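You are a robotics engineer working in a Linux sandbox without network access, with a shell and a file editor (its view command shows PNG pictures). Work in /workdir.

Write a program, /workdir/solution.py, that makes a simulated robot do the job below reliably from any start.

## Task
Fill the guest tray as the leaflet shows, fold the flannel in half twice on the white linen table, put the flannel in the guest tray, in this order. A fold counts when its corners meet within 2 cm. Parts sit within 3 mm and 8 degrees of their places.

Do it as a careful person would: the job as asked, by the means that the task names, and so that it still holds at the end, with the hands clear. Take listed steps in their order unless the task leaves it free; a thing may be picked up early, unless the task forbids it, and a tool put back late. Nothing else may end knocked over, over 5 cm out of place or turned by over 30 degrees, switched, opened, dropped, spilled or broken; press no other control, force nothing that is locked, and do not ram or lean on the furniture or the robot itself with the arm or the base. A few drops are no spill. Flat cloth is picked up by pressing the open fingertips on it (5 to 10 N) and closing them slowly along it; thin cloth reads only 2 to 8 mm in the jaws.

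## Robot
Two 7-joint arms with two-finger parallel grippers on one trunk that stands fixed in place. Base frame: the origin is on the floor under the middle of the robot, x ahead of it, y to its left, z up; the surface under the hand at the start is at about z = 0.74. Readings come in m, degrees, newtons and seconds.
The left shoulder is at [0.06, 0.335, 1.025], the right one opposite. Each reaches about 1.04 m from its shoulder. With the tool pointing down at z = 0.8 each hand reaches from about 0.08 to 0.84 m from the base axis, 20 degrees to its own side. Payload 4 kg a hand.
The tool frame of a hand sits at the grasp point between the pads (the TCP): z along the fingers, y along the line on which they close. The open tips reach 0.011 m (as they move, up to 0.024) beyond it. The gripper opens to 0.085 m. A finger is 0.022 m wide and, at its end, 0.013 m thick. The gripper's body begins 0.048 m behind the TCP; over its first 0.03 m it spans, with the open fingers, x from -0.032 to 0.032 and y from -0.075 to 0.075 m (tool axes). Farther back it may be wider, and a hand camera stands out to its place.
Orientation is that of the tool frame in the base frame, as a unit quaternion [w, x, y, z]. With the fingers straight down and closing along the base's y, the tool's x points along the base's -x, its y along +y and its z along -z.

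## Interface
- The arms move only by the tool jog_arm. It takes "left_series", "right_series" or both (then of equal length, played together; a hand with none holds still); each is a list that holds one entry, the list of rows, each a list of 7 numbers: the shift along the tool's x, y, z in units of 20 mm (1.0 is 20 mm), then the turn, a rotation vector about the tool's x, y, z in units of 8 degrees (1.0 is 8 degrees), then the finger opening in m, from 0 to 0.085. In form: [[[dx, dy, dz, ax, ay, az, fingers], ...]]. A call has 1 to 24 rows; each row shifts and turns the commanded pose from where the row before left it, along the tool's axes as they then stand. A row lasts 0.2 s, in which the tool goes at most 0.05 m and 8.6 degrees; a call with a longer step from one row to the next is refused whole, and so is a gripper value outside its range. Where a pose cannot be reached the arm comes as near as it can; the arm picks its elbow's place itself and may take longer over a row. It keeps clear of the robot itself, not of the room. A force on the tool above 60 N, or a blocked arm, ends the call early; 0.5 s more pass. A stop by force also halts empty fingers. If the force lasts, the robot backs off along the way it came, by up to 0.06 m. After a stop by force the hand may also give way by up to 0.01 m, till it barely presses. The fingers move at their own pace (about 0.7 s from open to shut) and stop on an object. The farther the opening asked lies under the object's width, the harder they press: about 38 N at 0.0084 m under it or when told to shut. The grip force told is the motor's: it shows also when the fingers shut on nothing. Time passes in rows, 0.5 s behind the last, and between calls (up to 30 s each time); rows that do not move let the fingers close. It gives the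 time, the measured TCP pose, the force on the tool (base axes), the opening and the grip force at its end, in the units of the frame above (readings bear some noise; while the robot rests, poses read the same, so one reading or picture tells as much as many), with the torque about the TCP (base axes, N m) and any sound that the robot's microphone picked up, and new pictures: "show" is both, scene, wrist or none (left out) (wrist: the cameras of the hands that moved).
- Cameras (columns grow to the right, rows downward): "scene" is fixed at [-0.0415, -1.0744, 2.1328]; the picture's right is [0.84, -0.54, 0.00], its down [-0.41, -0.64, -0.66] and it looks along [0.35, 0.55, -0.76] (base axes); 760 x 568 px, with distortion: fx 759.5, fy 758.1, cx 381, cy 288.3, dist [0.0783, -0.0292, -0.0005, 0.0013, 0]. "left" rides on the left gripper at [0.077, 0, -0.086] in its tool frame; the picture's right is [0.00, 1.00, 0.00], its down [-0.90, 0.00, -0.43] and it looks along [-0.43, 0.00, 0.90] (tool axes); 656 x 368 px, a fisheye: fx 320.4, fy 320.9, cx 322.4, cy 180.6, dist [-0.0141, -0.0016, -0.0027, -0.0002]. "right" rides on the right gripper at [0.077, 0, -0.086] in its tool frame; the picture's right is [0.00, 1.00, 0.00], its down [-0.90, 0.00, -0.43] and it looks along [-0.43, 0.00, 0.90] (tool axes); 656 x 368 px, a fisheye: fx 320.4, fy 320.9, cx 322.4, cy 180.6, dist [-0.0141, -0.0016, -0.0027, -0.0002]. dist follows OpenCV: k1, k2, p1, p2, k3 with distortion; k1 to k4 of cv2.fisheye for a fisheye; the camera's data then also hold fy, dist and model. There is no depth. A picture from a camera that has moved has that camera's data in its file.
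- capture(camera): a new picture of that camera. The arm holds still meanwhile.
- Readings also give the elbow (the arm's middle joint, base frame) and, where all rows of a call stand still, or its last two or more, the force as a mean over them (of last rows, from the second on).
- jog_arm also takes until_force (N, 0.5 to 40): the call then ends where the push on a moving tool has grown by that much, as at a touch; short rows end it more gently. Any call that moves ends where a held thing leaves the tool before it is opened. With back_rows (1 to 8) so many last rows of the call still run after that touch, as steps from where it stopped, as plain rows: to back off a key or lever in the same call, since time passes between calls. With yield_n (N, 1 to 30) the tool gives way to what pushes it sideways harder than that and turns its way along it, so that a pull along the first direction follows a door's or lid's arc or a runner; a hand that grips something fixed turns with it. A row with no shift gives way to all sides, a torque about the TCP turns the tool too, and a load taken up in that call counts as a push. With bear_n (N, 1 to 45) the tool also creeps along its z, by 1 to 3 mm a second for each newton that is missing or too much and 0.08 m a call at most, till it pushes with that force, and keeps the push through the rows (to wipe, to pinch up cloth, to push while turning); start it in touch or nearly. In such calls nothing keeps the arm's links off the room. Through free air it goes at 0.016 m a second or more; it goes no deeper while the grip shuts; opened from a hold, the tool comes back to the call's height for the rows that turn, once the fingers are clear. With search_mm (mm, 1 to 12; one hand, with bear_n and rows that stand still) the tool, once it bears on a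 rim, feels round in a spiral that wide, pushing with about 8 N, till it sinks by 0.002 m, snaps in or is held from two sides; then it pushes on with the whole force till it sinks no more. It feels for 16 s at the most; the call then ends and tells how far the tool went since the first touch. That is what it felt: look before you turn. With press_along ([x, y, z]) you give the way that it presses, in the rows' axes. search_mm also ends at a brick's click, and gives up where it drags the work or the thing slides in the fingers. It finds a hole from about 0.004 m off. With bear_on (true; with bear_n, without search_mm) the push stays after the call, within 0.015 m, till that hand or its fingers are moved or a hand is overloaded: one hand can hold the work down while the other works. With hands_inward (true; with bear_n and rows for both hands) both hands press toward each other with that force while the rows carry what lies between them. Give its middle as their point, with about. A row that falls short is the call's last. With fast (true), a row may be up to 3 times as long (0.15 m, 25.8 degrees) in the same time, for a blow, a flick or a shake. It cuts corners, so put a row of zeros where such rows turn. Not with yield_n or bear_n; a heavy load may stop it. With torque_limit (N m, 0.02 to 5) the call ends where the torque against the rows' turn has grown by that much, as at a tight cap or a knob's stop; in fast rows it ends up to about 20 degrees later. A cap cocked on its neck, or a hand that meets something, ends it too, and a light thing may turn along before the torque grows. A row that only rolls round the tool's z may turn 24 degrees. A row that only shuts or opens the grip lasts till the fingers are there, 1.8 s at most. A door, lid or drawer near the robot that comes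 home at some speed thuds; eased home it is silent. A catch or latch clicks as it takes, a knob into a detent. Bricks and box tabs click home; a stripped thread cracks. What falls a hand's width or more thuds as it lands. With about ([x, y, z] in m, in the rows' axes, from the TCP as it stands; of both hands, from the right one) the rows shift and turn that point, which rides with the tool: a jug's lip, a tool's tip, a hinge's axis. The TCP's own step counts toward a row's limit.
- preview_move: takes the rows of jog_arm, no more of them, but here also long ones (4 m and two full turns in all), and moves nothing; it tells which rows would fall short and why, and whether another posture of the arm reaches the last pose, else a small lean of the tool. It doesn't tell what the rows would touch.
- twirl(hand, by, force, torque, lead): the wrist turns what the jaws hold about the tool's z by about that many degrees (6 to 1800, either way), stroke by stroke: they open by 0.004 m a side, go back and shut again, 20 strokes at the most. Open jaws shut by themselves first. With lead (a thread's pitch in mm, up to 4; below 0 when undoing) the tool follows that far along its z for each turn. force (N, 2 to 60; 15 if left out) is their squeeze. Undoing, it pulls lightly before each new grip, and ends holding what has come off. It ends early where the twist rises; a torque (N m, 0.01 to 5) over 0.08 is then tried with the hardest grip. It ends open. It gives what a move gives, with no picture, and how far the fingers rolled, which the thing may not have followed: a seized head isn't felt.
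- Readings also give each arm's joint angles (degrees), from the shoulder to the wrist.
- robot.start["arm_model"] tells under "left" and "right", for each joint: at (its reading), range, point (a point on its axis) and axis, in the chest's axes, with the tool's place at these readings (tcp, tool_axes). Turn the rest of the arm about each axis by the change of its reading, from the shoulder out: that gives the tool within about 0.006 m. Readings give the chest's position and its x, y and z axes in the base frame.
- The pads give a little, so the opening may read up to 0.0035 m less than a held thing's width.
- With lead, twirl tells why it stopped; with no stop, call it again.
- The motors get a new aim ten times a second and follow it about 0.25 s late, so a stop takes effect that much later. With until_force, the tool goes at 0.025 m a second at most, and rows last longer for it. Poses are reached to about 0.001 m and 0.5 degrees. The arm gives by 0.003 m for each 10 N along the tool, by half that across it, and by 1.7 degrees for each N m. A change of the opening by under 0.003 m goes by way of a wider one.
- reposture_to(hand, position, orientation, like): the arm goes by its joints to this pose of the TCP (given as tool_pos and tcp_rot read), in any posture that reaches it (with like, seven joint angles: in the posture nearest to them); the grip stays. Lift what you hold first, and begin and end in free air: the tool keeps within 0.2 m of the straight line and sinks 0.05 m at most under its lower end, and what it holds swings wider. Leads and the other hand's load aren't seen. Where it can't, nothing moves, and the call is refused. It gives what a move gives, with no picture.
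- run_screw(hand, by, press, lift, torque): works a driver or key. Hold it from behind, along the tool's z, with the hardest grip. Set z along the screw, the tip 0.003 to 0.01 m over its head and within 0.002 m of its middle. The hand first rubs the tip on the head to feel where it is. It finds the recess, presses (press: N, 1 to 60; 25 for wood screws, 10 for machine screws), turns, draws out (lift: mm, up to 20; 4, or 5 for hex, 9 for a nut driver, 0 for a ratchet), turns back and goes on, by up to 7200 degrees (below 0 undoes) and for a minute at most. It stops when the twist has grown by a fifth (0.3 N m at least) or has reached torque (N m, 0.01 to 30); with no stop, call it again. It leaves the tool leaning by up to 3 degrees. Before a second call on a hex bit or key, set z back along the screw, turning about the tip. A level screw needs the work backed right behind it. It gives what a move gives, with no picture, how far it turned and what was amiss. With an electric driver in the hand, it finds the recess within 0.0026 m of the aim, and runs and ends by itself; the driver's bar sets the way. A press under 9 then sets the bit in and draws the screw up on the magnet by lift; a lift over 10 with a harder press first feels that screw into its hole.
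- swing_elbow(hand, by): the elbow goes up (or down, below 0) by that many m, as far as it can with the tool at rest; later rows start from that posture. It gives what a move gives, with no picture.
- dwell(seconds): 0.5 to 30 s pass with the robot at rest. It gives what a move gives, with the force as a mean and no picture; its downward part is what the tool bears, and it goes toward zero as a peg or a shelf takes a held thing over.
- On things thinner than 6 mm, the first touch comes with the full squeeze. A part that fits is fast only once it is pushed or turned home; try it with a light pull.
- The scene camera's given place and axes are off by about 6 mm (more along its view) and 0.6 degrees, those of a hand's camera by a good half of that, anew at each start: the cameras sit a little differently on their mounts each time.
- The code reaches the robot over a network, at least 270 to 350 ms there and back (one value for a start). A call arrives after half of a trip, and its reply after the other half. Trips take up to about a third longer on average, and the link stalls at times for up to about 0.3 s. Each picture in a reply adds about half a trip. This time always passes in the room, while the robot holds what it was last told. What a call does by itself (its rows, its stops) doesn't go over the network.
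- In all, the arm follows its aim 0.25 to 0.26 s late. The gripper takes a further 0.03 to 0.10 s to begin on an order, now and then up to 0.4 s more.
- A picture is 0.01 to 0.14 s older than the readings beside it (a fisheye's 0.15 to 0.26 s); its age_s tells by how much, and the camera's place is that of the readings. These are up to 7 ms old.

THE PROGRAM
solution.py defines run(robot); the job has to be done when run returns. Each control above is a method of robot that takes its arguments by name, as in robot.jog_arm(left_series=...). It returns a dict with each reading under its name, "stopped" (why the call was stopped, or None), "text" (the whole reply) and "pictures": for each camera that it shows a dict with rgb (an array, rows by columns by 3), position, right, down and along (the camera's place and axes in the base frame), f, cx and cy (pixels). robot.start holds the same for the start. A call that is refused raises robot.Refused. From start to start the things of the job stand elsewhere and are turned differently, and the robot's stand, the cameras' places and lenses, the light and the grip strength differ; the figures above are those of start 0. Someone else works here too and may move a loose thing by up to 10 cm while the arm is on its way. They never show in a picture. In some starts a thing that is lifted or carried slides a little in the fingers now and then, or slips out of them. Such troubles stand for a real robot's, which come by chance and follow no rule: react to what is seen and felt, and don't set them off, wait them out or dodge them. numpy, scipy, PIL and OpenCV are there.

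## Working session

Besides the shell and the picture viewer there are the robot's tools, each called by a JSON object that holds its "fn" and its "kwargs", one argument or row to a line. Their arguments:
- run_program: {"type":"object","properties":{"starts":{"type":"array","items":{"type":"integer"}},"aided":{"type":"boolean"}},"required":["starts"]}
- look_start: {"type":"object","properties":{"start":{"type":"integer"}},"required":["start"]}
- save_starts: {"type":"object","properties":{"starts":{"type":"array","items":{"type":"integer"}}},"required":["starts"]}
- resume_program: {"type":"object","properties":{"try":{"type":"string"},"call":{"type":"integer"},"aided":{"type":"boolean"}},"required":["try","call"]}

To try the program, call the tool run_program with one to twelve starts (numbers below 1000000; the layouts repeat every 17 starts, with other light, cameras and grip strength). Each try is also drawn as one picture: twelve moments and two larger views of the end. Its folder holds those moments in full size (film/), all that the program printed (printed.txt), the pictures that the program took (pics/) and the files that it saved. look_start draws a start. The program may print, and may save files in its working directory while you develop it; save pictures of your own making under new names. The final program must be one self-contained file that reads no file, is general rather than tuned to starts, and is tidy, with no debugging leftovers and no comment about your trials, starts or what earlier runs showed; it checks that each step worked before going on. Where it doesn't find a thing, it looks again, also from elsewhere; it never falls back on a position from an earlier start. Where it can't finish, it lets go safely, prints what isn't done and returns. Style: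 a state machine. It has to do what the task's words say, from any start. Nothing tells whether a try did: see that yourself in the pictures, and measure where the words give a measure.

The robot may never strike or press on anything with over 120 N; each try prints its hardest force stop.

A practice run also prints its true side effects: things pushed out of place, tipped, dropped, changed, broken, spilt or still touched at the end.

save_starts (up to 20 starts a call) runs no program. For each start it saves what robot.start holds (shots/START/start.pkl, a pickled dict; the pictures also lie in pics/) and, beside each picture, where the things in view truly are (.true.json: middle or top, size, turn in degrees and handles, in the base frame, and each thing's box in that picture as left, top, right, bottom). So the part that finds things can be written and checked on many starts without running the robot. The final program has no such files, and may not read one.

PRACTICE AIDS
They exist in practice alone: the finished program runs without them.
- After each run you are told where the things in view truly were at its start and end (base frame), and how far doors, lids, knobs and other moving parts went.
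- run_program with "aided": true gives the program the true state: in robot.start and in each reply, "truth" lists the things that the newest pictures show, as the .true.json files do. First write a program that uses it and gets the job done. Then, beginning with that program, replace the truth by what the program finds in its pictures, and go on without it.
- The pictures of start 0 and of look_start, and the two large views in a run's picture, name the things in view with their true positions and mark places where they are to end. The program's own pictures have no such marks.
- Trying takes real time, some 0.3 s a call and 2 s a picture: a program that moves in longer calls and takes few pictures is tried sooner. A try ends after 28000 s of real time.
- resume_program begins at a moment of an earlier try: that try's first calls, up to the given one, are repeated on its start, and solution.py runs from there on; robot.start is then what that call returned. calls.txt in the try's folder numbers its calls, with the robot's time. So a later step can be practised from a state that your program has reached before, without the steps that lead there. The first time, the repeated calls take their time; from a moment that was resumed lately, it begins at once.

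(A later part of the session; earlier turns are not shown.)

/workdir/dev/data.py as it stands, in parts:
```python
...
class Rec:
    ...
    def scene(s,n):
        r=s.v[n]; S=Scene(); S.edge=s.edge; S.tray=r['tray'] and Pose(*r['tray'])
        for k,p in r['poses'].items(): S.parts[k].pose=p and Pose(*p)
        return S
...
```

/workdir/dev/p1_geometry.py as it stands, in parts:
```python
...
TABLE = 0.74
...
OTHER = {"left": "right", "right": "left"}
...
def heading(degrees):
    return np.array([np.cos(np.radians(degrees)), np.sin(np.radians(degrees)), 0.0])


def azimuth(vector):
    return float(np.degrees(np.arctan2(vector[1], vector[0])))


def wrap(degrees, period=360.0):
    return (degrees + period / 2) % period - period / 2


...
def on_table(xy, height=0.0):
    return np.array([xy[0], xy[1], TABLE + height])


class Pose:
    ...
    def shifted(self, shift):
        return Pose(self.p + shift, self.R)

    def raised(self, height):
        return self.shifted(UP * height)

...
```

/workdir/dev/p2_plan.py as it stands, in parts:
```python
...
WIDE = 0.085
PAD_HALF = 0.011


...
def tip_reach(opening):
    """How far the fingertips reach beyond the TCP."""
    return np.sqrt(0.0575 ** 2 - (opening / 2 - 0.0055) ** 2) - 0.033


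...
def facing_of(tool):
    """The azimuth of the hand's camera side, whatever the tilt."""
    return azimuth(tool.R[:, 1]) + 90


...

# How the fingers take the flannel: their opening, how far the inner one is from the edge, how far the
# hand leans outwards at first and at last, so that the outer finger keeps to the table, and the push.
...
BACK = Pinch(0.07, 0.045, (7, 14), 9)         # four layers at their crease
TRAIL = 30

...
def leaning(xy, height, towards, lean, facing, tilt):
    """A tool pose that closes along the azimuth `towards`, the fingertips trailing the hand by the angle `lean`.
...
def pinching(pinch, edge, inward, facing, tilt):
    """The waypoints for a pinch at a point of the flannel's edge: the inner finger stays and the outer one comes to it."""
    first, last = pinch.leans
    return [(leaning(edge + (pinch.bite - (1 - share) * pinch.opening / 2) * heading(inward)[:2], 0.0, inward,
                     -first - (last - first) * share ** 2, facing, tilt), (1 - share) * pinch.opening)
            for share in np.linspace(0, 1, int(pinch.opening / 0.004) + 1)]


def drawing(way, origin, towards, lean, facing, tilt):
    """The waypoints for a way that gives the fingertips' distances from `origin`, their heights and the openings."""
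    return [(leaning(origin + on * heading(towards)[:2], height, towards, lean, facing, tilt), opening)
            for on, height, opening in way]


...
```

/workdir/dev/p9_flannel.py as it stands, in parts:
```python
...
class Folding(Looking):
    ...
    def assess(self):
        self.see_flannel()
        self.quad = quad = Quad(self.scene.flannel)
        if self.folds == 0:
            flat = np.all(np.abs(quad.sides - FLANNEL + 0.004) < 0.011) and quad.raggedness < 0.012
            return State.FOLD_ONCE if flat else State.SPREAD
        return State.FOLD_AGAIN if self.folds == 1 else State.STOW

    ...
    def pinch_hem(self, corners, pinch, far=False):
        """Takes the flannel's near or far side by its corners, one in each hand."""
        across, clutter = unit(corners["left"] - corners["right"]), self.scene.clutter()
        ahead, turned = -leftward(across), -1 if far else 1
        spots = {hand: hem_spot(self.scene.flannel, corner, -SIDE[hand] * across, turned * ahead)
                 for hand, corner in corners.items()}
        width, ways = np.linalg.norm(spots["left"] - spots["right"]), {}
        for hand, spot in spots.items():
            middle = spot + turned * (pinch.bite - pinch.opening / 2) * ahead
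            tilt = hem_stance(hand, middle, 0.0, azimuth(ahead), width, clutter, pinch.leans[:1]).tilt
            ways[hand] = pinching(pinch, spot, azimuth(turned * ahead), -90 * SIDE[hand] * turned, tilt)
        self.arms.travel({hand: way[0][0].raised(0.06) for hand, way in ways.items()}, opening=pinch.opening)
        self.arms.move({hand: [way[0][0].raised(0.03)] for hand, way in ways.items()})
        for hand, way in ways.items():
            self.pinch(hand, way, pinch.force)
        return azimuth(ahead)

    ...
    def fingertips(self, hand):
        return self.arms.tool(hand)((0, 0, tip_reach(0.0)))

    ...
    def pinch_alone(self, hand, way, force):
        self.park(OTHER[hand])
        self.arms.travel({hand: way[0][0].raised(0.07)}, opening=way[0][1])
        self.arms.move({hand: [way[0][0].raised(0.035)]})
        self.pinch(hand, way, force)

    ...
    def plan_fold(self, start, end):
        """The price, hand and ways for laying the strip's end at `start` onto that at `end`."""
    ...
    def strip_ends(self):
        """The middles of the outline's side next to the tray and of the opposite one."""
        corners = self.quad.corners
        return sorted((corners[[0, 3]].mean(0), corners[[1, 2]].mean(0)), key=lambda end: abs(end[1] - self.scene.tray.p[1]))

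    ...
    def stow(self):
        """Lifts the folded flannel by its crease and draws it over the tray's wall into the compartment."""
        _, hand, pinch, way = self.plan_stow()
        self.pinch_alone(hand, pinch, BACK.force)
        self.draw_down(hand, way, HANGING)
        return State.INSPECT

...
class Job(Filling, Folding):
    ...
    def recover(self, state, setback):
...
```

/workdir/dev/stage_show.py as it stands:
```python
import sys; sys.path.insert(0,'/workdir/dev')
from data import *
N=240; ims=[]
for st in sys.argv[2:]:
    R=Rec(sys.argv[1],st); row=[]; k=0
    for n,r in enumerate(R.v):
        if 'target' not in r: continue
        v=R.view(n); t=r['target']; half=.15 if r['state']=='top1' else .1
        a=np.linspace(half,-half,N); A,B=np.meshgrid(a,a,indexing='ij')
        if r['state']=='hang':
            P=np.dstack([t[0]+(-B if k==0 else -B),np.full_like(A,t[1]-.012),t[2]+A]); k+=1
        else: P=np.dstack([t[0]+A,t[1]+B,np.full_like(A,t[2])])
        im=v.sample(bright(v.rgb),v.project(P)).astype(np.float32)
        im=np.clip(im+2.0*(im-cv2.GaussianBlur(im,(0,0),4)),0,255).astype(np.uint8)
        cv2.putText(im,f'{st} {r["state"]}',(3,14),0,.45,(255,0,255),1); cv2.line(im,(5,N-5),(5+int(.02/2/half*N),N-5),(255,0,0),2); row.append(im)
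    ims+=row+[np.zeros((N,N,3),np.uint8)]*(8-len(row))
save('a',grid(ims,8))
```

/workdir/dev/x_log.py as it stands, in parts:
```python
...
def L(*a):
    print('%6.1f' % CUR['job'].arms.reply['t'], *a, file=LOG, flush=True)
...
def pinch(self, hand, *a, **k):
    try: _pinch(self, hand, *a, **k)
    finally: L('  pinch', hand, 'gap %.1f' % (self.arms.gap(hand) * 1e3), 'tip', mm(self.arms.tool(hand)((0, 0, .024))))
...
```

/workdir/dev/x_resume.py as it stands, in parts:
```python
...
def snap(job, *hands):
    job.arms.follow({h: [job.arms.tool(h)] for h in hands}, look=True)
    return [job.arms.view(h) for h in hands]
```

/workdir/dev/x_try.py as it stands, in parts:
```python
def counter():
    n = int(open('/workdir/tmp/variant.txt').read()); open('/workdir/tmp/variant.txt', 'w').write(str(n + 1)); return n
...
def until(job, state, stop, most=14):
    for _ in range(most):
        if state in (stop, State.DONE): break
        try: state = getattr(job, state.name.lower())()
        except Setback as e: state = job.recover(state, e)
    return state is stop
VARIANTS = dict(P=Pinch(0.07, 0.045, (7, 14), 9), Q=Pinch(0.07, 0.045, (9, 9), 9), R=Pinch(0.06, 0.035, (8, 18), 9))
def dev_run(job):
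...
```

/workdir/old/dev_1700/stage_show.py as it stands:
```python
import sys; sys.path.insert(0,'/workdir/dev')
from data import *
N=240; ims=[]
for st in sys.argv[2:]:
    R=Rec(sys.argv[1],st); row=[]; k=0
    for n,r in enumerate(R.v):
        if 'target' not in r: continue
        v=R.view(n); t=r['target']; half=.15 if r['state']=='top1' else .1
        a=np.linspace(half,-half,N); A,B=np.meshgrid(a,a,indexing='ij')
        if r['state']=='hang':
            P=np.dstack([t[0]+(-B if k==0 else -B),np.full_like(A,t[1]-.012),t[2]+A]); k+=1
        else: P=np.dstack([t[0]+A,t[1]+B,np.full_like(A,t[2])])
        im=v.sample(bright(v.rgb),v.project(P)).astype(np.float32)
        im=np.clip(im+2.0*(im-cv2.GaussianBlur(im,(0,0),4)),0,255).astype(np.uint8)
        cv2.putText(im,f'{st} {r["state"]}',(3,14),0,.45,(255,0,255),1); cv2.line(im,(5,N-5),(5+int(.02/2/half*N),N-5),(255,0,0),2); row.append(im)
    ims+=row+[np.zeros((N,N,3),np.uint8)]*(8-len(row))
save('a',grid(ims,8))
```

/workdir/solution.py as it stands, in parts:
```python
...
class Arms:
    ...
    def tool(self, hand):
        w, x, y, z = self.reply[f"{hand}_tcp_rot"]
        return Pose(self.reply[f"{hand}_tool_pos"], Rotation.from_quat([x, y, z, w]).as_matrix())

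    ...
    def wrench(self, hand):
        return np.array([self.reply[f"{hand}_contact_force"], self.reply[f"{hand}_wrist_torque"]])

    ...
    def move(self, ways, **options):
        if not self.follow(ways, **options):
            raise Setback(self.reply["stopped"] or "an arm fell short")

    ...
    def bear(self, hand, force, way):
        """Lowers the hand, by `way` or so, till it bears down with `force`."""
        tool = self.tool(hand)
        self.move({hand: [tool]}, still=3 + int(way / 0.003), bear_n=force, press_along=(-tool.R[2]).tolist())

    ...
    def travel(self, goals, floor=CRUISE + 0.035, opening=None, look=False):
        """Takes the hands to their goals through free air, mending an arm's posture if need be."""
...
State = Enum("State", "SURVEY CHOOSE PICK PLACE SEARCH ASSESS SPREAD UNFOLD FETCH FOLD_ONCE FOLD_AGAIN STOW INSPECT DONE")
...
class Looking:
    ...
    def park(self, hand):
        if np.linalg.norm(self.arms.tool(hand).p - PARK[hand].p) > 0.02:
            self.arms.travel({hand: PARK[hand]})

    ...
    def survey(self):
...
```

{"fn": "run_program", "kwargs": {
  "starts": [0,4,5,8,10,11,12,14],
  "aided": true
}}

```text
start 0: the program ran to its end; ended at 267 s after 78 calls; force stops 0; side effects: none; picture: runs/041_start0/film.png
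truly, at the start (base frame, m): guest tray middle [0.603, -0.04, 0.754], turned -71.0 degrees; guest soap dish middle [0.428, -0.256, 0.753], turned -95.0 degrees; guest soap middle [0.385, -0.364, 0.751], turned -47.0 degrees; rinsing tumbler middle [0.707, -0.283, 0.783], turned -47.0 degrees; cotton pad jar middle [0.825, -0.258, 0.763], turned 97.0 degrees; jar lid middle [0.529, -0.511, 0.755], turned -13.0 degrees; small shampoo bottle middle [0.563, -0.401, 0.78], turned -155.0 degrees; small conditioner bottle middle [0.699, -0.464, 0.78], turned 71.0 degrees; small lotion bottle middle [0.456, -0.4, 0.78], turned 4.0 degrees; flannel middle [0.632, 0.219, 0.758]; white linen table top [0.685, 0.05, 0.74], turned 90.0 degrees; guest tray top [0.527, -0.065, 0.746], turned -71.0 degrees; guest tray leaflet middle [0.929, 0.05, 0.873], turned -90.0 degrees
truly, at the end (base frame, m): guest tray middle [0.603, -0.04, 0.754], turned -71.0 degrees; guest soap dish middle [0.428, -0.256, 0.753], turned -95.0 degrees; guest soap middle [0.385, -0.364, 0.751], turned -47.0 degrees; rinsing tumbler middle [0.707, -0.283, 0.783], turned -47.0 degrees; cotton pad jar middle [0.825, -0.258, 0.763], turned 97.0 degrees; jar lid middle [0.529, -0.511, 0.755], turned -13.0 degrees; small shampoo bottle middle [0.563, -0.401, 0.78], turned -155.0 degrees; small conditioner bottle middle [0.699, -0.464, 0.78], turned 71.0 degrees; small lotion bottle middle [0.456, -0.4, 0.78], turned 4.0 degrees; flannel middle [0.522, -0.057, 0.758]; white linen table top [0.685, 0.05, 0.74], turned 90.0 degrees; guest tray top [0.527, -0.065, 0.746], turned -71.0 degrees
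EXC Setback('an arm fell short')

start 4: the program ran to its end; ended at 222 s after 62 calls; force stops 0; side effects: guest flannel is still touched; picture: runs/041_start4/film.png
truly, at the start (base frame, m): guest tray middle [0.714, -0.116, 0.754], turned -78.0 degrees; guest soap dish middle [0.639, -0.347, 0.753], turned -90.0 degrees; guest soap middle [0.591, -0.477, 0.751], turned 9.0 degrees; rinsing tumbler middle [0.775, -0.464, 0.783], turned 20.0 degrees; cotton pad jar middle [0.554, -0.359, 0.763], turned 18.0 degrees; jar lid middle [0.79, -0.34, 0.755], turned -149.0 degrees; small shampoo bottle middle [0.48, -0.493, 0.78], turned 140.0 degrees; small conditioner bottle middle [0.686, -0.477, 0.78], turned 81.0 degrees; small lotion bottle middle [0.619, -0.568, 0.78], turned 48.0 degrees; flannel middle [0.611, 0.119, 0.755]; white linen table top [0.785, -0.05, 0.74], turned 90.0 degrees; guest tray top [0.635, -0.133, 0.746], turned -78.0 degrees
truly, at the end (base frame, m): guest tray middle [0.714, -0.116, 0.754], turned -78.0 degrees; guest soap dish middle [0.639, -0.347, 0.753], turned -90.0 degrees; guest soap middle [0.591, -0.477, 0.751], turned 9.0 degrees; rinsing tumbler middle [0.775, -0.464, 0.783], turned 20.0 degrees; cotton pad jar middle [0.554, -0.359, 0.763], turned 18.0 degrees; jar lid middle [0.79, -0.34, 0.755], turned -149.0 degrees; small shampoo bottle middle [0.48, -0.493, 0.78], turned 140.0 degrees; small conditioner bottle middle [0.686, -0.477, 0.78], turned 81.0 degrees; small lotion bottle middle [0.619, -0.568, 0.78], turned 48.0 degrees; flannel middle [0.703, 0.266, 0.883]; white linen table top [0.785, -0.05, 0.74], turned 90.0 degrees; guest tray top [0.635, -0.133, 0.746], turned -78.0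 degrees
EXC Setback('an arm fell short')

start 5: the program ran to its end; ended at 309 s after 87 calls; force stops 0; side effects: guest flannel is still touched; picture: runs/041_start5/film.png
truly, at the start (base frame, m): guest tray middle [0.614, -0.087, 0.754], turned 75.0 degrees; guest soap dish middle [0.475, -0.342, 0.753], turned -18.0 degrees; guest soap middle [0.604, -0.548, 0.751], turned -155.0 degrees; rinsing tumbler middle [0.92, -0.328, 0.783], turned -111.0 degrees; cotton pad jar middle [0.573, -0.343, 0.763], turned 11.0 degrees; jar lid middle [0.742, -0.427, 0.755], turned -160.0 degrees; small shampoo bottle middle [0.798, -0.353, 0.78], turned -140.0 degrees; small conditioner bottle middle [0.646, -0.363, 0.78], turned 55.0 degrees; small lotion bottle middle [0.583, -0.422, 0.78], turned 169.0 degrees; flannel middle [0.592, 0.209, 0.755]; white linen table top [0.735, 0.0, 0.74], turned 90.0 degrees; guest tray top [0.692, -0.107, 0.746], turned 75.0 degrees
truly, at the end (base frame, m): guest tray middle [0.614, -0.087, 0.754], turned 75.0 degrees; guest soap dish middle [0.475, -0.342, 0.753], turned -18.0 degrees; guest soap middle [0.604, -0.548, 0.751], turned -155.0 degrees; rinsing tumbler middle [0.92, -0.328, 0.783], turned -111.0 degrees; cotton pad jar middle [0.573, -0.343, 0.763], turned 11.0 degrees; jar lid middle [0.742, -0.427, 0.755], turned -160.0 degrees; small shampoo bottle middle [0.798, -0.353, 0.78], turned -140.0 degrees; small conditioner bottle middle [0.646, -0.363, 0.78], turned 55.0 degrees; small lotion bottle middle [0.583, -0.422, 0.78], turned 169.0 degrees; flannel middle [0.667, -0.105, 0.888]; white linen table top [0.735, 0.0, 0.74], turned 90.0 degrees; guest tray top [0.692, -0.107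, 0.746], turned 75.0 degrees; guest tray leaflet middle [0.949, 0.046, 0.873], turned -95.0 degrees
FOLD_ONCE: stopped in row 4 (right hand): the held thing left the tool; the commanded pose is now the measured one
EXC Setback('an arm fell short')

start 8: the program ran to its end; ended at 260 s after 74 calls; force stops 0; side effects: guest flannel is still touched; picture: runs/041_start8/film.png
truly, at the start (base frame, m): guest tray middle [0.605, -0.124, 0.754], turned -72.0 degrees; guest soap dish middle [0.546, -0.336, 0.753], turned -160.0 degrees; guest soap middle [0.424, -0.413, 0.751], turned -66.0 degrees; rinsing tumbler middle [0.533, -0.446, 0.783], turned 99.0 degrees; cotton pad jar middle [0.413, -0.558, 0.763], turned 98.0 degrees; jar lid middle [0.834, -0.325, 0.755], turned -29.0 degrees; small shampoo bottle middle [0.353, -0.473, 0.78], turned 103.0 degrees; small conditioner bottle middle [0.667, -0.425, 0.78], turned 94.0 degrees; small lotion bottle middle [0.4, -0.347, 0.78], turned -89.0 degrees; flannel middle [0.503, 0.083, 0.757]; white linen table top [0.685, -0.05, 0.74], turned 90.0 degrees; guest tray top [0.528, -0.149, 0.746], turned -72.0 degrees
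truly, at the end (base frame, m): guest tray middle [0.605, -0.124, 0.754], turned -72.0 degrees; guest soap dish middle [0.546, -0.336, 0.753], turned -160.0 degrees; guest soap middle [0.424, -0.413, 0.751], turned -66.0 degrees; rinsing tumbler middle [0.533, -0.446, 0.783], turned 99.0 degrees; cotton pad jar middle [0.413, -0.558, 0.763], turned 98.0 degrees; jar lid middle [0.834, -0.325, 0.755], turned -29.0 degrees; small shampoo bottle middle [0.353, -0.473, 0.78], turned 103.0 degrees; small conditioner bottle middle [0.667, -0.425, 0.78], turned 94.0 degrees; small lotion bottle middle [0.4, -0.347, 0.78], turned -89.0 degrees; flannel middle [0.528, -0.145, 0.76]; white linen table top [0.685, -0.05, 0.74], turned 90.0 degrees; guest tray top [0.528, -0.149, 0.746], turned -72.0 degrees; guest tray leaflet middle [0.928, -0.029, 0.873], turned -90.0 degrees
EXC Setback('the fingers did not catch the flannel')

start 10: the program ran to its end; ended at 347 s after 94 calls; force stops 0; side effects: none; picture: runs/041_start10/film.png
truly, at the start (base frame, m): guest tray middle [0.61, -0.04, 0.754], turned -89.0 degrees; guest soap dish middle [0.522, -0.211, 0.753], turned 70.0 degrees; guest soap middle [0.509, -0.37, 0.751], turned -166.0 degrees; rinsing tumbler middle [0.867, -0.32, 0.783], turned -167.0 degrees; cotton pad jar middle [0.567, -0.453, 0.763], turned -130.0 degrees; jar lid middle [0.689, -0.235, 0.755], turned -103.0 degrees; small shampoo bottle middle [0.772, -0.32, 0.78], turned 60.0 degrees; small conditioner bottle middle [0.581, -0.354, 0.78], turned 81.0 degrees; small lotion bottle middle [0.764, -0.406, 0.78], turned -88.0 degrees; flannel middle [0.645, 0.327, 0.756]; white linen table top [0.735, 0.1, 0.74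], turned 90.0 degrees; guest tray top [0.529, -0.042, 0.746], turned -89.0 degrees
truly, at the end (base frame, m): guest tray middle [0.609, -0.04, 0.754], turned -89.0 degrees; guest soap dish middle [0.522, -0.211, 0.753], turned 70.0 degrees; guest soap middle [0.509, -0.37, 0.751], turned -166.0 degrees; rinsing tumbler middle [0.867, -0.32, 0.783], turned -167.0 degrees; cotton pad jar middle [0.567, -0.453, 0.763], turned -130.0 degrees; jar lid middle [0.689, -0.235, 0.755], turned -103.0 degrees; small shampoo bottle middle [0.772, -0.32, 0.78], turned 60.0 degrees; small conditioner bottle middle [0.581, -0.354, 0.78], turned 81.0 degrees; small lotion bottle middle [0.764, -0.406, 0.78], turned -88.0 degrees; flannel middle [0.526, -0.043, 0.759]; white linen table top [0.735, 0.1, 0.74], turned 90.0 degrees; guest tray top [0.528, -0.042, 0.746], turned -89.0 degrees; guest tray leaflet middle [0.942, 0.031, 0.873], turned -99.0 degrees
ASSESS: the flannel is not where it was

start 11: the program ran to its end; ended at 278 s after 81 calls; force stops 0; side effects: guest flannel is still touched; picture: runs/041_start11/film.png
truly, at the start (base frame, m): guest tray middle [0.601, -0.127, 0.754], turned 86.0 degrees; guest soap dish middle [0.485, -0.381, 0.753], turned -88.0 degrees; guest soap middle [0.536, -0.505, 0.751], turned -166.0 degrees; rinsing tumbler middle [0.736, -0.518, 0.783], turned -176.0 degrees; cotton pad jar middle [0.683, -0.379, 0.763], turned -163.0 degrees; jar lid middle [0.631, -0.511, 0.755], turned 3.0 degrees; small shampoo bottle middle [0.426, -0.59, 0.78], turned 120.0 degrees; small conditioner bottle middle [0.564, -0.391, 0.78], turned -174.0 degrees; small lotion bottle middle [0.471, -0.463, 0.78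], turned 19.0 degrees; flannel middle [0.568, 0.195, 0.756]; white linen table top [0.735, -0.05, 0.74], turned 90.0 degrees; guest tray top [0.682, -0.133, 0.746], turned 86.0 degrees
truly, at the end (base frame, m): guest tray middle [0.601, -0.127, 0.754], turned 86.0 degrees; guest soap dish middle [0.485, -0.381, 0.753], turned -88.0 degrees; guest soap middle [0.536, -0.505, 0.751], turned -166.0 degrees; rinsing tumbler middle [0.736, -0.518, 0.783], turned -176.0 degrees; cotton pad jar middle [0.683, -0.379, 0.763], turned -163.0 degrees; jar lid middle [0.631, -0.511, 0.755], turned 3.0 degrees; small shampoo bottle middle [0.426, -0.59, 0.78], turned 120.0 degrees; small conditioner bottle middle [0.564, -0.391, 0.78], turned -174.0 degrees; small lotion bottle middle [0.471, -0.463, 0.78], turned 19.0 degrees; flannel middle [0.636, 0.276, 0.897]; white linen table top [0.735, -0.05, 0.74], turned 90.0 degrees; guest tray top [0.682, -0.133, 0.746], turned 86.0 degrees
EXC Setback('an arm fell short')

start 12: the program ran to its end; ended at 299 s after 83 calls; force stops 0; side effects: guest flannel is still touched; picture: runs/041_start12/film.png
truly, at the start (base frame, m): guest tray middle [0.568, -0.06, 0.754], turned -103.0 degrees; guest soap dish middle [0.398, -0.266, 0.753], turned -120.0 degrees; guest soap middle [0.602, -0.375, 0.751], turned -165.0 degrees; rinsing tumbler middle [0.758, -0.337, 0.783], turned 121.0 degrees; cotton pad jar middle [0.669, -0.453, 0.763], turned 61.0 degrees; jar lid middle [0.521, -0.305, 0.755], turned 18.0 degrees; small shampoo bottle middle [0.382, -0.377, 0.78], turned 162.0 degrees; small conditioner bottle middle [0.594, -0.232, 0.78], turned -31.0 degrees; small lotion bottle middle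 [0.631, -0.302, 0.78], turned -94.0 degrees; flannel middle [0.569, 0.277, 0.757]; white linen table top [0.685, 0.05, 0.74], turned 90.0 degrees; guest tray top [0.489, -0.043, 0.746], turned -103.0 degrees; guest tray leaflet middle [0.908, -0.036, 0.873], turned -88.0 degrees
truly, at the end (base frame, m): guest tray middle [0.568, -0.06, 0.754], turned -103.0 degrees; guest soap dish middle [0.398, -0.266, 0.753], turned -120.0 degrees; guest soap middle [0.602, -0.375, 0.751], turned -165.0 degrees; rinsing tumbler middle [0.758, -0.337, 0.783], turned 121.0 degrees; cotton pad jar middle [0.669, -0.453, 0.763], turned 61.0 degrees; jar lid middle [0.521, -0.305, 0.755], turned 18.0 degrees; small shampoo bottle middle [0.382, -0.377, 0.78], turned 162.0 degrees; small conditioner bottle middle [0.594, -0.232, 0.78], turned -31.0 degrees; small lotion bottle middle [0.631, -0.302, 0.78], turned -94.0 degrees; flannel middle [0.485, -0.043, 0.761]; white linen table top [0.685, 0.05, 0.74], turned 90.0 degrees; guest tray top [0.489, -0.043, 0.746], turned -103.0 degrees; guest tray leaflet middle [0.908, -0.036, 0.873], turned -88.0 degrees
EXC Setback('the fingers did not catch the flannel')

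start 14: the program ran to its end; ended at 249 s after 69 calls; force stops 0; side effects: guest flannel is still touched; picture: runs/041_start14/film.png
truly, at the start (base frame, m): guest tray middle [0.588, -0.033, 0.754], turned -90.0 degrees; guest soap dish middle [0.39, -0.198, 0.753], turned -8.0 degrees; guest soap middle [0.428, -0.448, 0.751], turned -154.0 degrees; rinsing tumbler middle [0.63, -0.338, 0.783], turned -85.0 degrees; cotton pad jar middle [0.748, -0.402, 0.763], turned 24.0 degrees; jar lid middle [0.48, -0.204, 0.755], turned -6.0 degrees; small shampoo bottle middle [0.627, -0.259, 0.78], turned 81.0 degrees; small conditioner bottle middle [0.528, -0.364, 0.78], turned 97.0 degrees; small lotion bottle middle [0.412, -0.337, 0.78], turned -82.0 degrees; flannel middle [0.63, 0.277, 0.755]; white linen table top [0.685, 0.05, 0.74], turned 90.0 degrees; guest tray top [0.507, -0.034, 0.746], turned -90.0 degrees
truly, at the end (base frame, m): guest tray middle [0.588, -0.033, 0.754], turned -90.0 degrees; guest soap dish middle [0.39, -0.198, 0.753], turned -8.0 degrees; guest soap middle [0.428, -0.448, 0.751], turned -154.0 degrees; rinsing tumbler middle [0.63, -0.338, 0.783], turned -85.0 degrees; cotton pad jar middle [0.748, -0.402, 0.763], turned 24.0 degrees; jar lid middle [0.48, -0.204, 0.755], turned -6.0 degrees; small shampoo bottle middle [0.627, -0.259, 0.78], turned 81.0 degrees; small conditioner bottle middle [0.528, -0.364, 0.78], turned 97.0 degrees; small lotion bottle middle [0.412, -0.337, 0.78], turned -82.0 degrees; flannel middle [0.503, -0.033, 0.759]; white linen table top [0.685, 0.05, 0.74], turned 90.0 degrees; guest tray top [0.507, -0.034, 0.746], turned -90.0 degrees; guest tray leaflet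 middle [0.911, 0.155, 0.873], turned -91.0 degrees
EXC Setback('the fingers did not catch the flannel')
```

```bash
cd /workdir; for s in 0 4 5 8 10 11 12 14; do echo "== $s"; grep "quad\|pinch \|variant\|SETBACK\|FETCH\|reposture" runs/041_start$s/log.txt | awk '{ if ($2=="pinch") printf "%s%s ", substr($3,1,1), $5; else if ($2=="quad") print "q"$3, $6,$7,$8,$9, "b"$13, "r"$15, "a"$17, $18; else printf "%s %s %s %s %s | ", $2,$3,$4,$5,$6 }'; echo; grep -h "reach" runs/041_start$s/texts.txt | cut -c1-250 | tail -1; done; python3 dev/stage_show.py 041 0 4 5 8 10 11 12 14
```

```text
== 0
q0 [252.8 231.5 177.8 113.0] b86.0 r17.3 a0.45 SPREAD
r3.7 l5.0 q0 [262.3 263.7 260.7 263.7] b7.3 r6.4 a0.97 FOLD_ONCE
l4.1 r2.6 q1 [266.8 130.5 258.9 125.8] b4.9 r7.5 a0.47 FOLD_AGAIN
l8.0 q2 [136.0 140.2 145.0 136.8] b10.4 r9.3 a0.27 STOW
variant R l l0 t0 | l8.0 FETCH call 72   | l1.2 SETBACK an arm fell short | 
left hand out of reach, approached as far as the arm can: row 1 (row 1: joint 6 at its end (1 is at the shoulder); short by 0.008 m and 0.0 degrees)
== 4
reposture_to     | q0 [243.7 233.7 183.9 129.5] b52.1 r23.6 a0.46 SPREAD
r3.1 l2.8 q0 [265.2 262.9 260.3 267.8] b5.7 r5.4 a0.98 FOLD_ONCE
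l7.1 r3.4 q1 [269.0 130.9 265.9 130.8] b2.4 r2.7 a0.49 FOLD_AGAIN
l7.3 q2 [145.5 139.7 164.1 143.6] b14.3 r13.3 a0.30 STOW
variant Q r l30 t30 | r10.1 SETBACK an arm fell short | 
right hand out of reach, approached as far as the arm can: row 10 (row 10: joint 4 at its end (1 is at the shoulder); short by 0.01 m and 0.0 degrees)
== 5
reposture_to     | q0 [228.2 243.9 233.4 90.2] b63.9 r17.8 a0.43 SPREAD
r3.3 l7.9 q0 [265.7 263.8 253.6 262.9] b5.1 r5.1 a0.96 FOLD_ONCE
l2.8 r2.4 SETBACK stopped in row 4 | q0 [260.2 264.5 264.3 258.8] b8.1 r5.5 a0.96 FOLD_ONCE
l3.1 r2.8 q1 [266.0 129.9 263.8 132.1] b6.8 r3.6 a0.49 FOLD_AGAIN
l8.3 q2 [147.7 136.7 164.3 129.3] b8.8 r5.9 a0.29 STOW
variant R r l30 t30 | r8.6 FETCH call 81   | r4.1 SETBACK an arm fell short | 
right hand out of reach, approached as far as the arm can: row 13 (row 13: joint 4 at its end (1 is at the shoulder); short by 0.006 m and 0.0 degrees)
== 8
q0 [236.1 244.0 213.9 91.4] b69.5 r22.2 a0.45 SPREAD
r2.6 l4.5 q0 [262.6 262.1 259.1 263.1] b8.0 r8.0 a0.96 FOLD_ONCE
l3.1 r2.3 q1 [267.3 129.3 262.4 128.8] b5.3 r3.7 a0.48 FOLD_AGAIN
l11.2 q2 [146.5 138.1 152.4 137.3] b5.6 r4.3 a0.29 STOW
variant P r l30 t20 | r10.4 FETCH call 70   | l0.1 SETBACK the fingers did not | 
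left hand out of reach, approached as far as the arm can: row 1
== 10
q0 [235.5 205.6 189.0 120.9] b27.8 r19.2 a0.43 SPREAD
r3.7 l3.4 q0 [263.3 261.8 258.6 268.5] b6.0 r6.0 a0.97 FOLD_ONCE
l4.4 r6.9 q1 [268.5 148.1 262.1 136.1] b5.7 r5.8 a0.53 FOLD_AGAIN
l6.9 q2 [144.5 147.9 154.9 148.7] b9.1 r8.0 a0.31 STOW
variant Q l l10 t0 | l14.5 reposture_to     | FETCH call 70   | reposture_to     | l1.6 SETBACK the flannel is not | 
right hand out of reach, approached as far as the arm can: row 1
== 11
reposture_to     | q0 [255.6 243.0 115.0 173.1] b60.4 r20.1 a0.45 SPREAD
r4.0 l3.8 q0 [263.8 258.4 255.0 263.1] b12.1 r12.1 a0.95 SPREAD
r4.0 l3.5 q0 [264.6 266.1 263.2 264.5] b3.5 r3.6 a0.98 FOLD_ONCE
l7.7 r6.8 q1 [267.2 130.3 265.3 130.8] b3.3 r1.8 a0.49 FOLD_AGAIN
l13.1 q2 [146.6 140.3 148.5 137.0] b3.9 r4.2 a0.29 STOW
variant P r l30 t20 | r12.6 SETBACK an arm fell short | 
right hand out of reach, approached as far as the arm can: row 1 (row 1: joint 4 at its end (1 is at the shoulder); short by 0.01 m and 0.0 degrees)
== 12
reposture_to     | q0 [233.7 218.0 196.6 117.0] b29.5 r23.3 a0.44 SPREAD
r3.8 l3.1 q0 [262.7 262.2 255.4 263.1] b6.8 r7.0 a0.96 FOLD_ONCE
l2.7 r2.7 q1 [267.2 129.5 259.8 129.1] b4.3 r4.2 a0.48 FOLD_AGAIN
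l10.8 q2 [144.2 136.9 164.1 132.2] b9.4 r7.5 a0.29 STOW
variant P l l20 t0 | l9.5 reposture_to     | FETCH call 73   | reposture_to     | l0.0 SETBACK the fingers did not | 
left hand out of reach, approached as far as the arm can: row 1
== 14
q0 [261.5 209.6 221.2 109.5] b72.6 r21.8 a0.46 SPREAD
r2.8 l2.5 q0 [263.8 261.4 256.2 263.0] b6.8 r6.8 a0.95 FOLD_ONCE
l3.7 r3.3 q1 [267.4 129.9 262.3 129.0] b5.3 r5.0 a0.48 FOLD_AGAIN
l10.6 q2 [144.5 136.0 153.3 139.7] b10.5 r4.5 a0.29 STOW
variant Q l l10 t0 | l10.7 FETCH call 65   | l0.0 SETBACK the fingers did not | 
left hand out of reach, approached as far as the arm can: row 1
```

View /workdir/tmp/a.png

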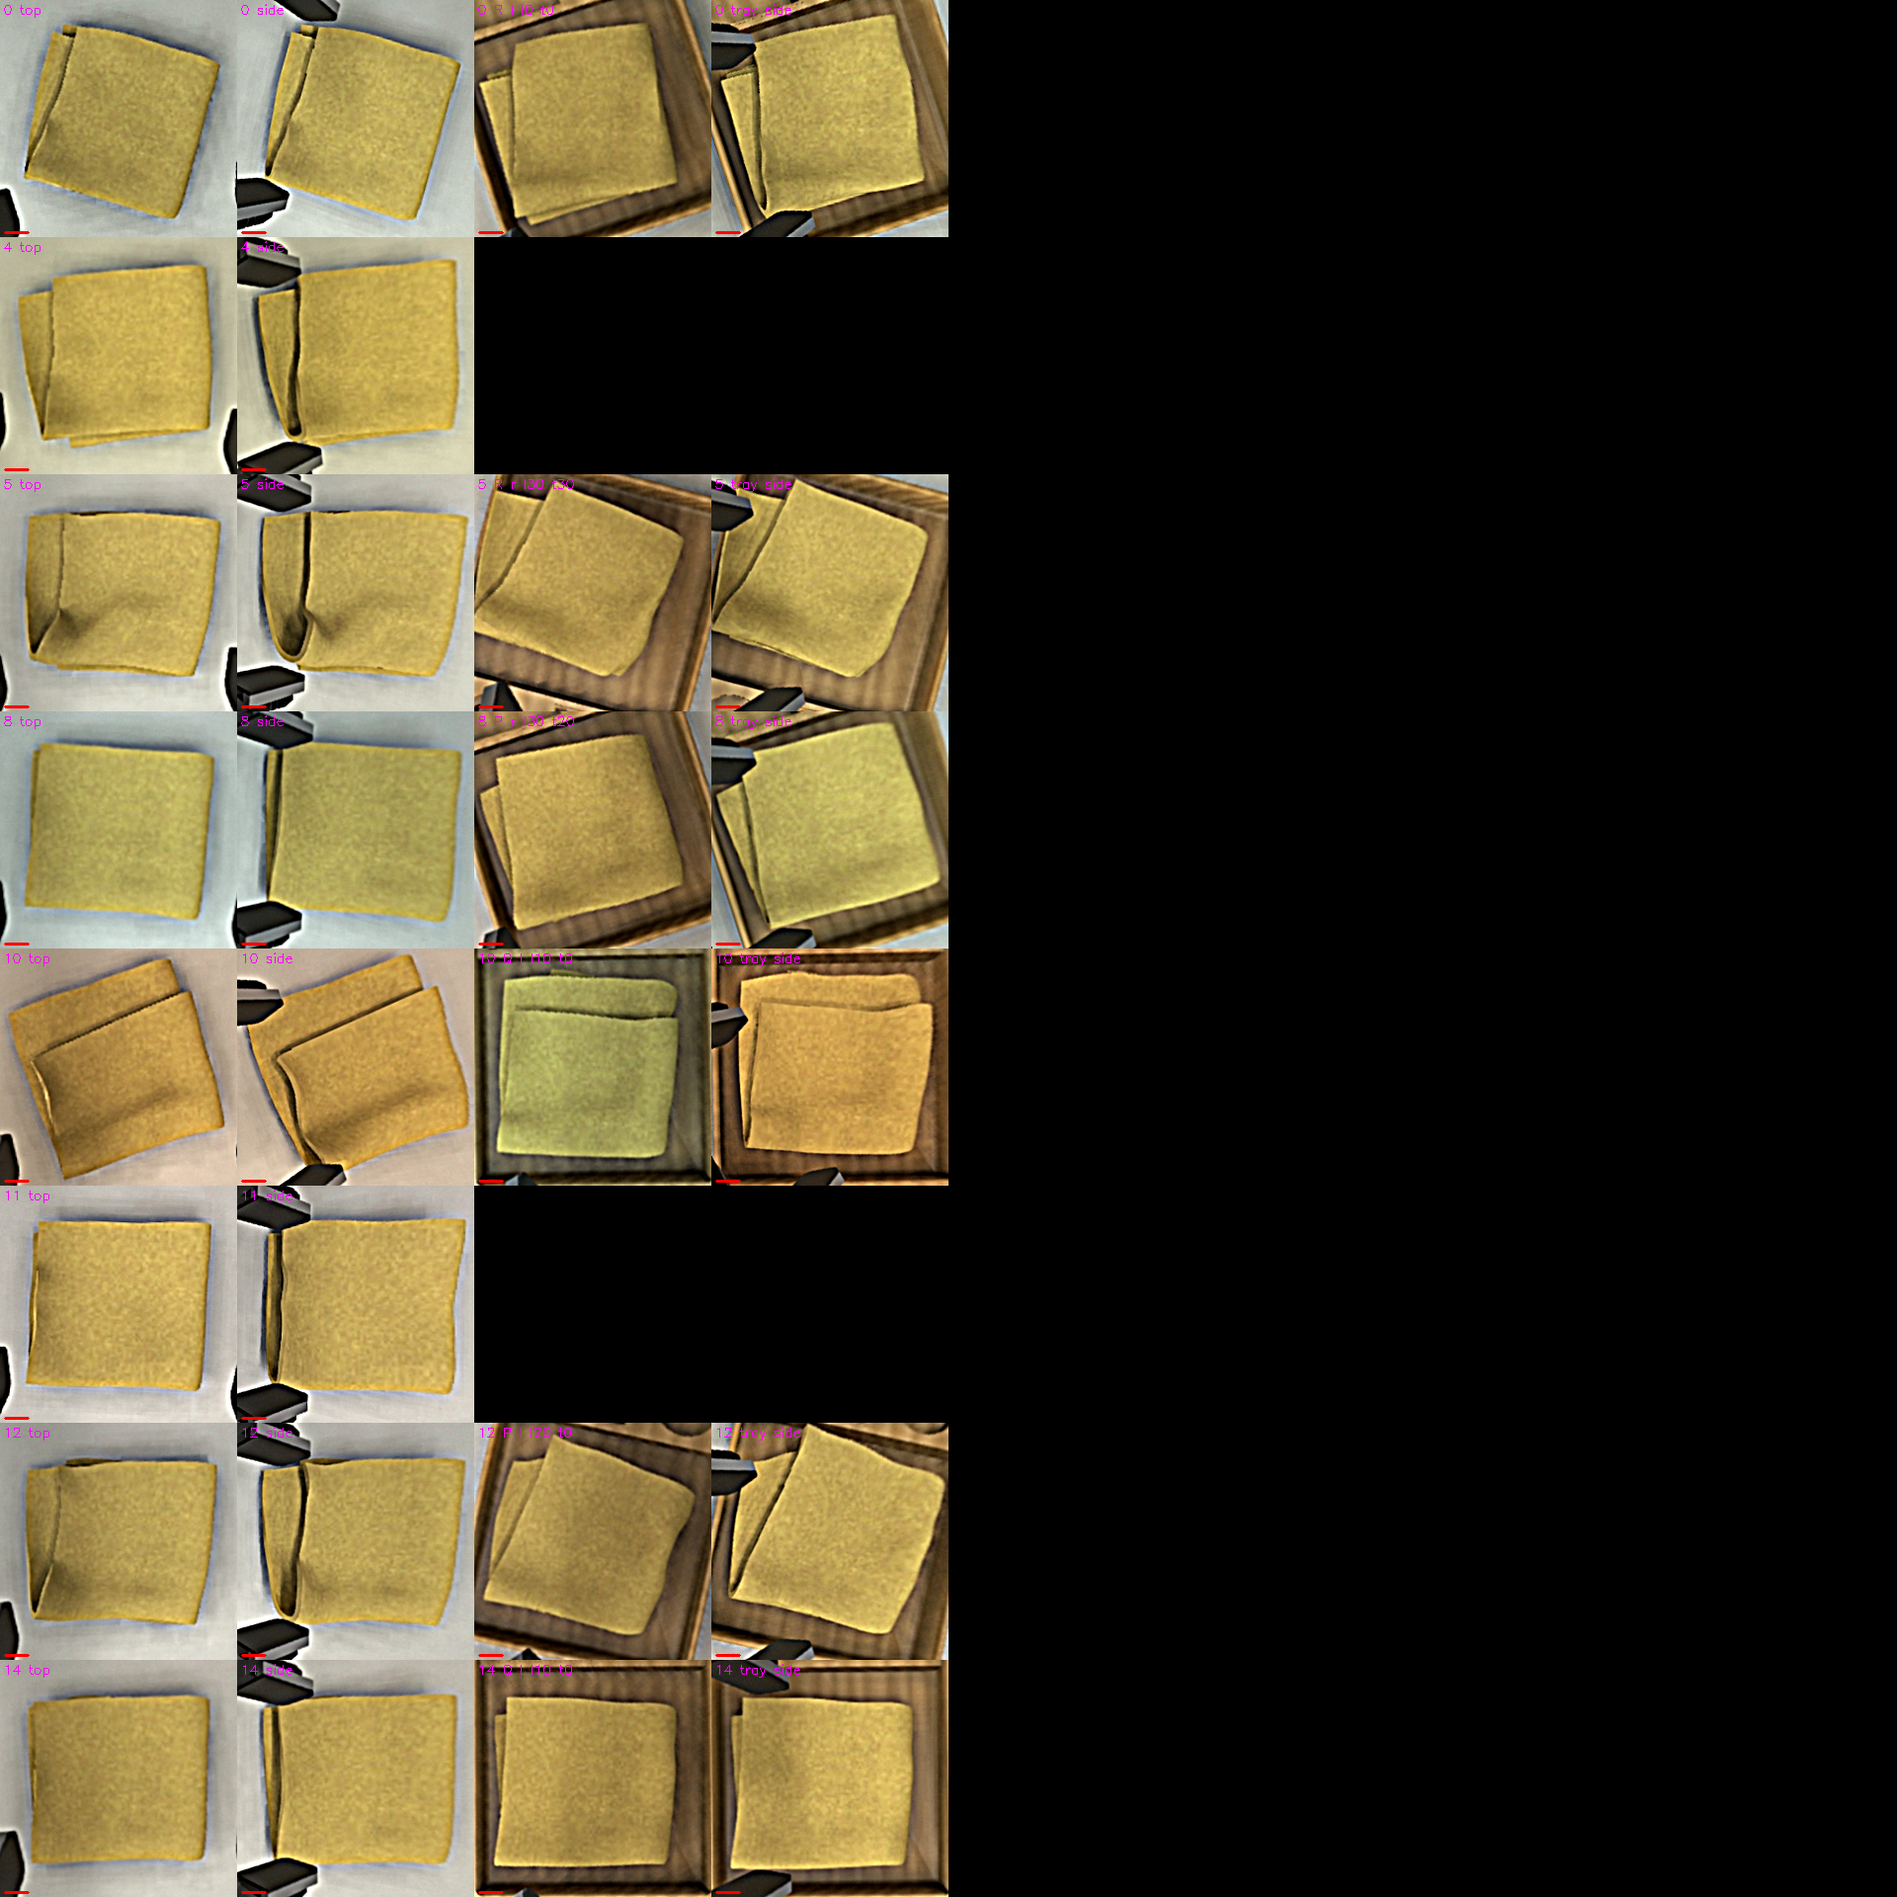

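```bash
cd /workdir
python3 - <<'E'
p=open('dev/p2_plan.py').read()
a=p.index('# How the fingers take the flannel'); b=p.index('TRAIL = 30')
p=p[:a]+'''# How the fingers take the flannel: their opening, how far the inner one is from the edge, how much higher
# it stands than the outer one, the most that the hand leans for that, and the push.
Pinch = namedtuple("Pinch", "opening bite step lean force")
HEM = Pinch(0.04, 0.02, 0.0035, 7, 7)         # one layer at its edge
PLEAT = Pinch(0.03, 0.05, 0.0, 0, 6)          # the top layer alone
END = Pinch(0.06, 0.035, 0.0064, 12, 10)      # two layers at their edge
BACK = Pinch(0.07, 0.045, 0.013, 20, 10)      # four layers at their crease
'''+p[b:]
a=p.index('    first, last = pinch.leans'); b=p.index('def drawing(')
p=p[:a]+'''    return [(leaning(edge + (pinch.bite - gap / 2) * heading(inward)[:2], 0.0, inward,
                     -min(pinch.lean, np.degrees(pinch.step / (gap + FINGER))), facing, tilt), gap)
            for gap in np.linspace(pinch.opening, 0, int(pinch.opening / 0.004) + 1)]


'''+p[b:]
p=p.replace("PAD_HALF = 0.011","PAD_HALF = 0.011")
open('dev/p2_plan.py','w').write(p)
g=open('dev/p1_geometry.py').read()
print('PAD_HALF' in g, 'PAD_HALF = ' in p)
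for f in ('dev/p1_geometry.py','dev/p2_plan.py'):
    t=open(f).read().replace("PAD_HALF = 0.011\n","PAD_HALF, FINGER = 0.011, 0.013       # a fingertip's half width and its thickness\n"); open(f,'w').write(t)
s=open('dev/p9_flannel.py').read()
s=s.replace("clutter, pinch.leans[:1]).tilt","clutter, [0]).tilt")
open('dev/p9_flannel.py','w').write(s)
t=open('dev/x_try.py').read()
t=t[:t.index('VARIANTS')]+'''VARIANTS = dict(E=Pinch(0.06, 0.035, .0064, 12, 10), F=Pinch(0.07, 0.048, .0064, 10, 10), G=Pinch(0.052, 0.027, .0064, 13, 10), H=Pinch(0.06, 0.035, .0072, 14, 14))
def sweep_lean(job, hand, edge, inward, facing, pinch, leans):
    arms = job.arms; at = lambda l: leaning(edge + (pinch.bite - pinch.opening / 2) * heading(inward)[:2], 0, inward, -l, facing, 0)
    job.park(OTHER[hand]); arms.travel({hand: at(leans[0]).raised(.06)}, opening=pinch.opening); out = []
    for l in leans:
        arms.move({hand: [at(l).raised(.016)]}, still=2); idle = arms.wrench(hand); arms.bear(hand, 10, .03); w = arms.wrench(hand) - idle; t = arms.tool(hand)
        out.append('%.1f(%.1f): arm %.0f z %.1f' % (l, 180 - t.lean, 1e3 * (w[1] @ heading(inward - 90)) / w[0][2], 1e3 * (t((0, 0, tip_reach(pinch.opening)))[2] - TABLE)))
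    L('sweep', *out); arms.move({hand: [at(l).raised(.04)]})
def jaws(job, hand, tag):
    CUR['state'] = tag; snap(job, hand); REC[-1]['target'] = job.fingertips(hand) + .04 * job.arms.tool(hand).R[:, 0] + [0, 0, .005]
def dev_run(job):
    global END
    arms = job.arms; scene = job.scene; first = counter(); state = State.ASSESS
    job.survey()
    for k in range(4):
        if not until(job, state, State.FOLD_AGAIN): return
        name = 'EFGH'[(first + k) % 4]; END = VARIANTS[name]; start, end = job.strip_ends()
        _, hand, (pinch, over, off) = job.plan_fold(start, end)
        if k == 0 and first < 4: sweep_lean(job, hand, start, azimuth(end - start), 90 if abs(wrap(facing_of(pinch[0][0]) - azimuth(end - start) - 90)) < 45 else -90, VARIANTS['E'], (3.5, 4.5, 5.5, 6.5))
        job.pinch_alone(hand, pinch, END.force); jaws(job, hand, '%s %.1f' % (name, arms.gap(hand) * 1e3))
        arms.move({hand: over}, step=.02); ahead = heading(azimuth(end - start)) * (END.bite - .035)
        off = [(p.shifted(ahead), o) for p, o in off]; arms.move({hand: off[:1]}, step=.01); arms.move({hand: off[1:]}, step=.01)
        scene.flannel, job.folds = np.array([end + (start - end) / 4]), 2
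        job.assess(); REC[-1]['target'] = on_table(job.quad.centre, .008); REC[-1]['state'] = 'top'
        crease, ends = job.strip_ends(); az = azimuth(ends - crease); facing = -90 if hand == 'left' else 90
        if k == 0 and first < 4: sweep_lean(job, hand, crease, az, facing, BACK, (7, 8, 9, 10))
        try:
            job.pinch_alone(hand, pinching(BACK, crease, az, facing, 0), BACK.force); jaws(job, hand, 'back %.1f' % (arms.gap(hand) * 1e3))
            lean = (0, -15)[(first // 4 + k) % 2]
            arms.move({hand: drawing(((-.035, .022, 0), (-.02, .036, 0), (.02, .036, 0), (.035, .028, 0)), crease, az + 180, lean, -facing, 0)}, step=.012)
            arms.move({hand: drawing(((.035, .028, .035), (.045, .028, .05), (.063, .044, .06), (.063, .1, .06)), crease, az + 180, 0, -facing, 0)}, step=.012)
            scene.flannel = np.array([job.quad.centre - .07 * heading(az)[:2]])
            job.assess(); REC[-1]['target'] = on_table(job.quad.centre, .008); REC[-1]['state'] = 'dragged %d' % lean
        except Setback as e: job.recover(State.STOW, e); job.assess()
        state = State.UNFOLD; job.spreads = 0; job.setbacks.clear()
'''
open('dev/x_try.py','w').write(t)
s=open('dev/stage_show.py').read()
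s=s.replace("ims+=row+[np.zeros((N,N,3),np.uint8)]*(8-len(row))","ims+=row+[np.zeros((N,N,3),np.uint8)]*(-len(row)%8)")
open('dev/stage_show.py','w').write(s)
E
cat > dev/brief.sh <<'E'
r=$1; shift
for s in "$@"; do echo -n "== $s: "; grep "quad\|pinch \|variant\|SETBACK\|FETCH\|UNFOLD\|sweep\|Error\|Setback" runs/${r}_start$s/log.txt | awk '{ if ($2=="pinch") printf "%s%s ", substr($3,1,1), $5; else if ($2=="quad") {gsub(/[\[\]]/,""); if ($3==0) printf "q0(a%s r%.0f) ", $17, $15; else printf "q%s(%.0f %.0f %.0f %.0f r%.0f) ", $3,$6,$7,$8,$9,$15} else if ($2=="sweep") printf "\n%s\n",$0; else if ($2=="UNFOLD"||$2=="FETCH") printf "\n  %s ",$2; else printf "%s %s %s %s %s %s | ", $2,$3,$4,$5,$6,$7 }'; echo; done
E
echo 0 > tmp/variant.txt; sh dev/build.sh "dev/x_log.py dev/x_try.py"; python3 -c "
import solution as s
for p,g in s.pinching(s.END,s.np.array([.6,.1]),90,-90,0): print(round(g,3),round(180-p.lean,1),end='; ')"; rm -f log.txt texts.txt
```

```text
False True
0.06 5.0; 0.056 5.3; 0.052 5.6; 0.048 6.0; 0.044 6.4; 0.04 6.9; 0.036 7.5; 0.032 8.1; 0.028 8.9; 0.024 9.9; 0.02 11.1; 0.016 12.0; 0.012 12.0; 0.008 12.0; 0.004 12.0; 0.0 12.0; 
```

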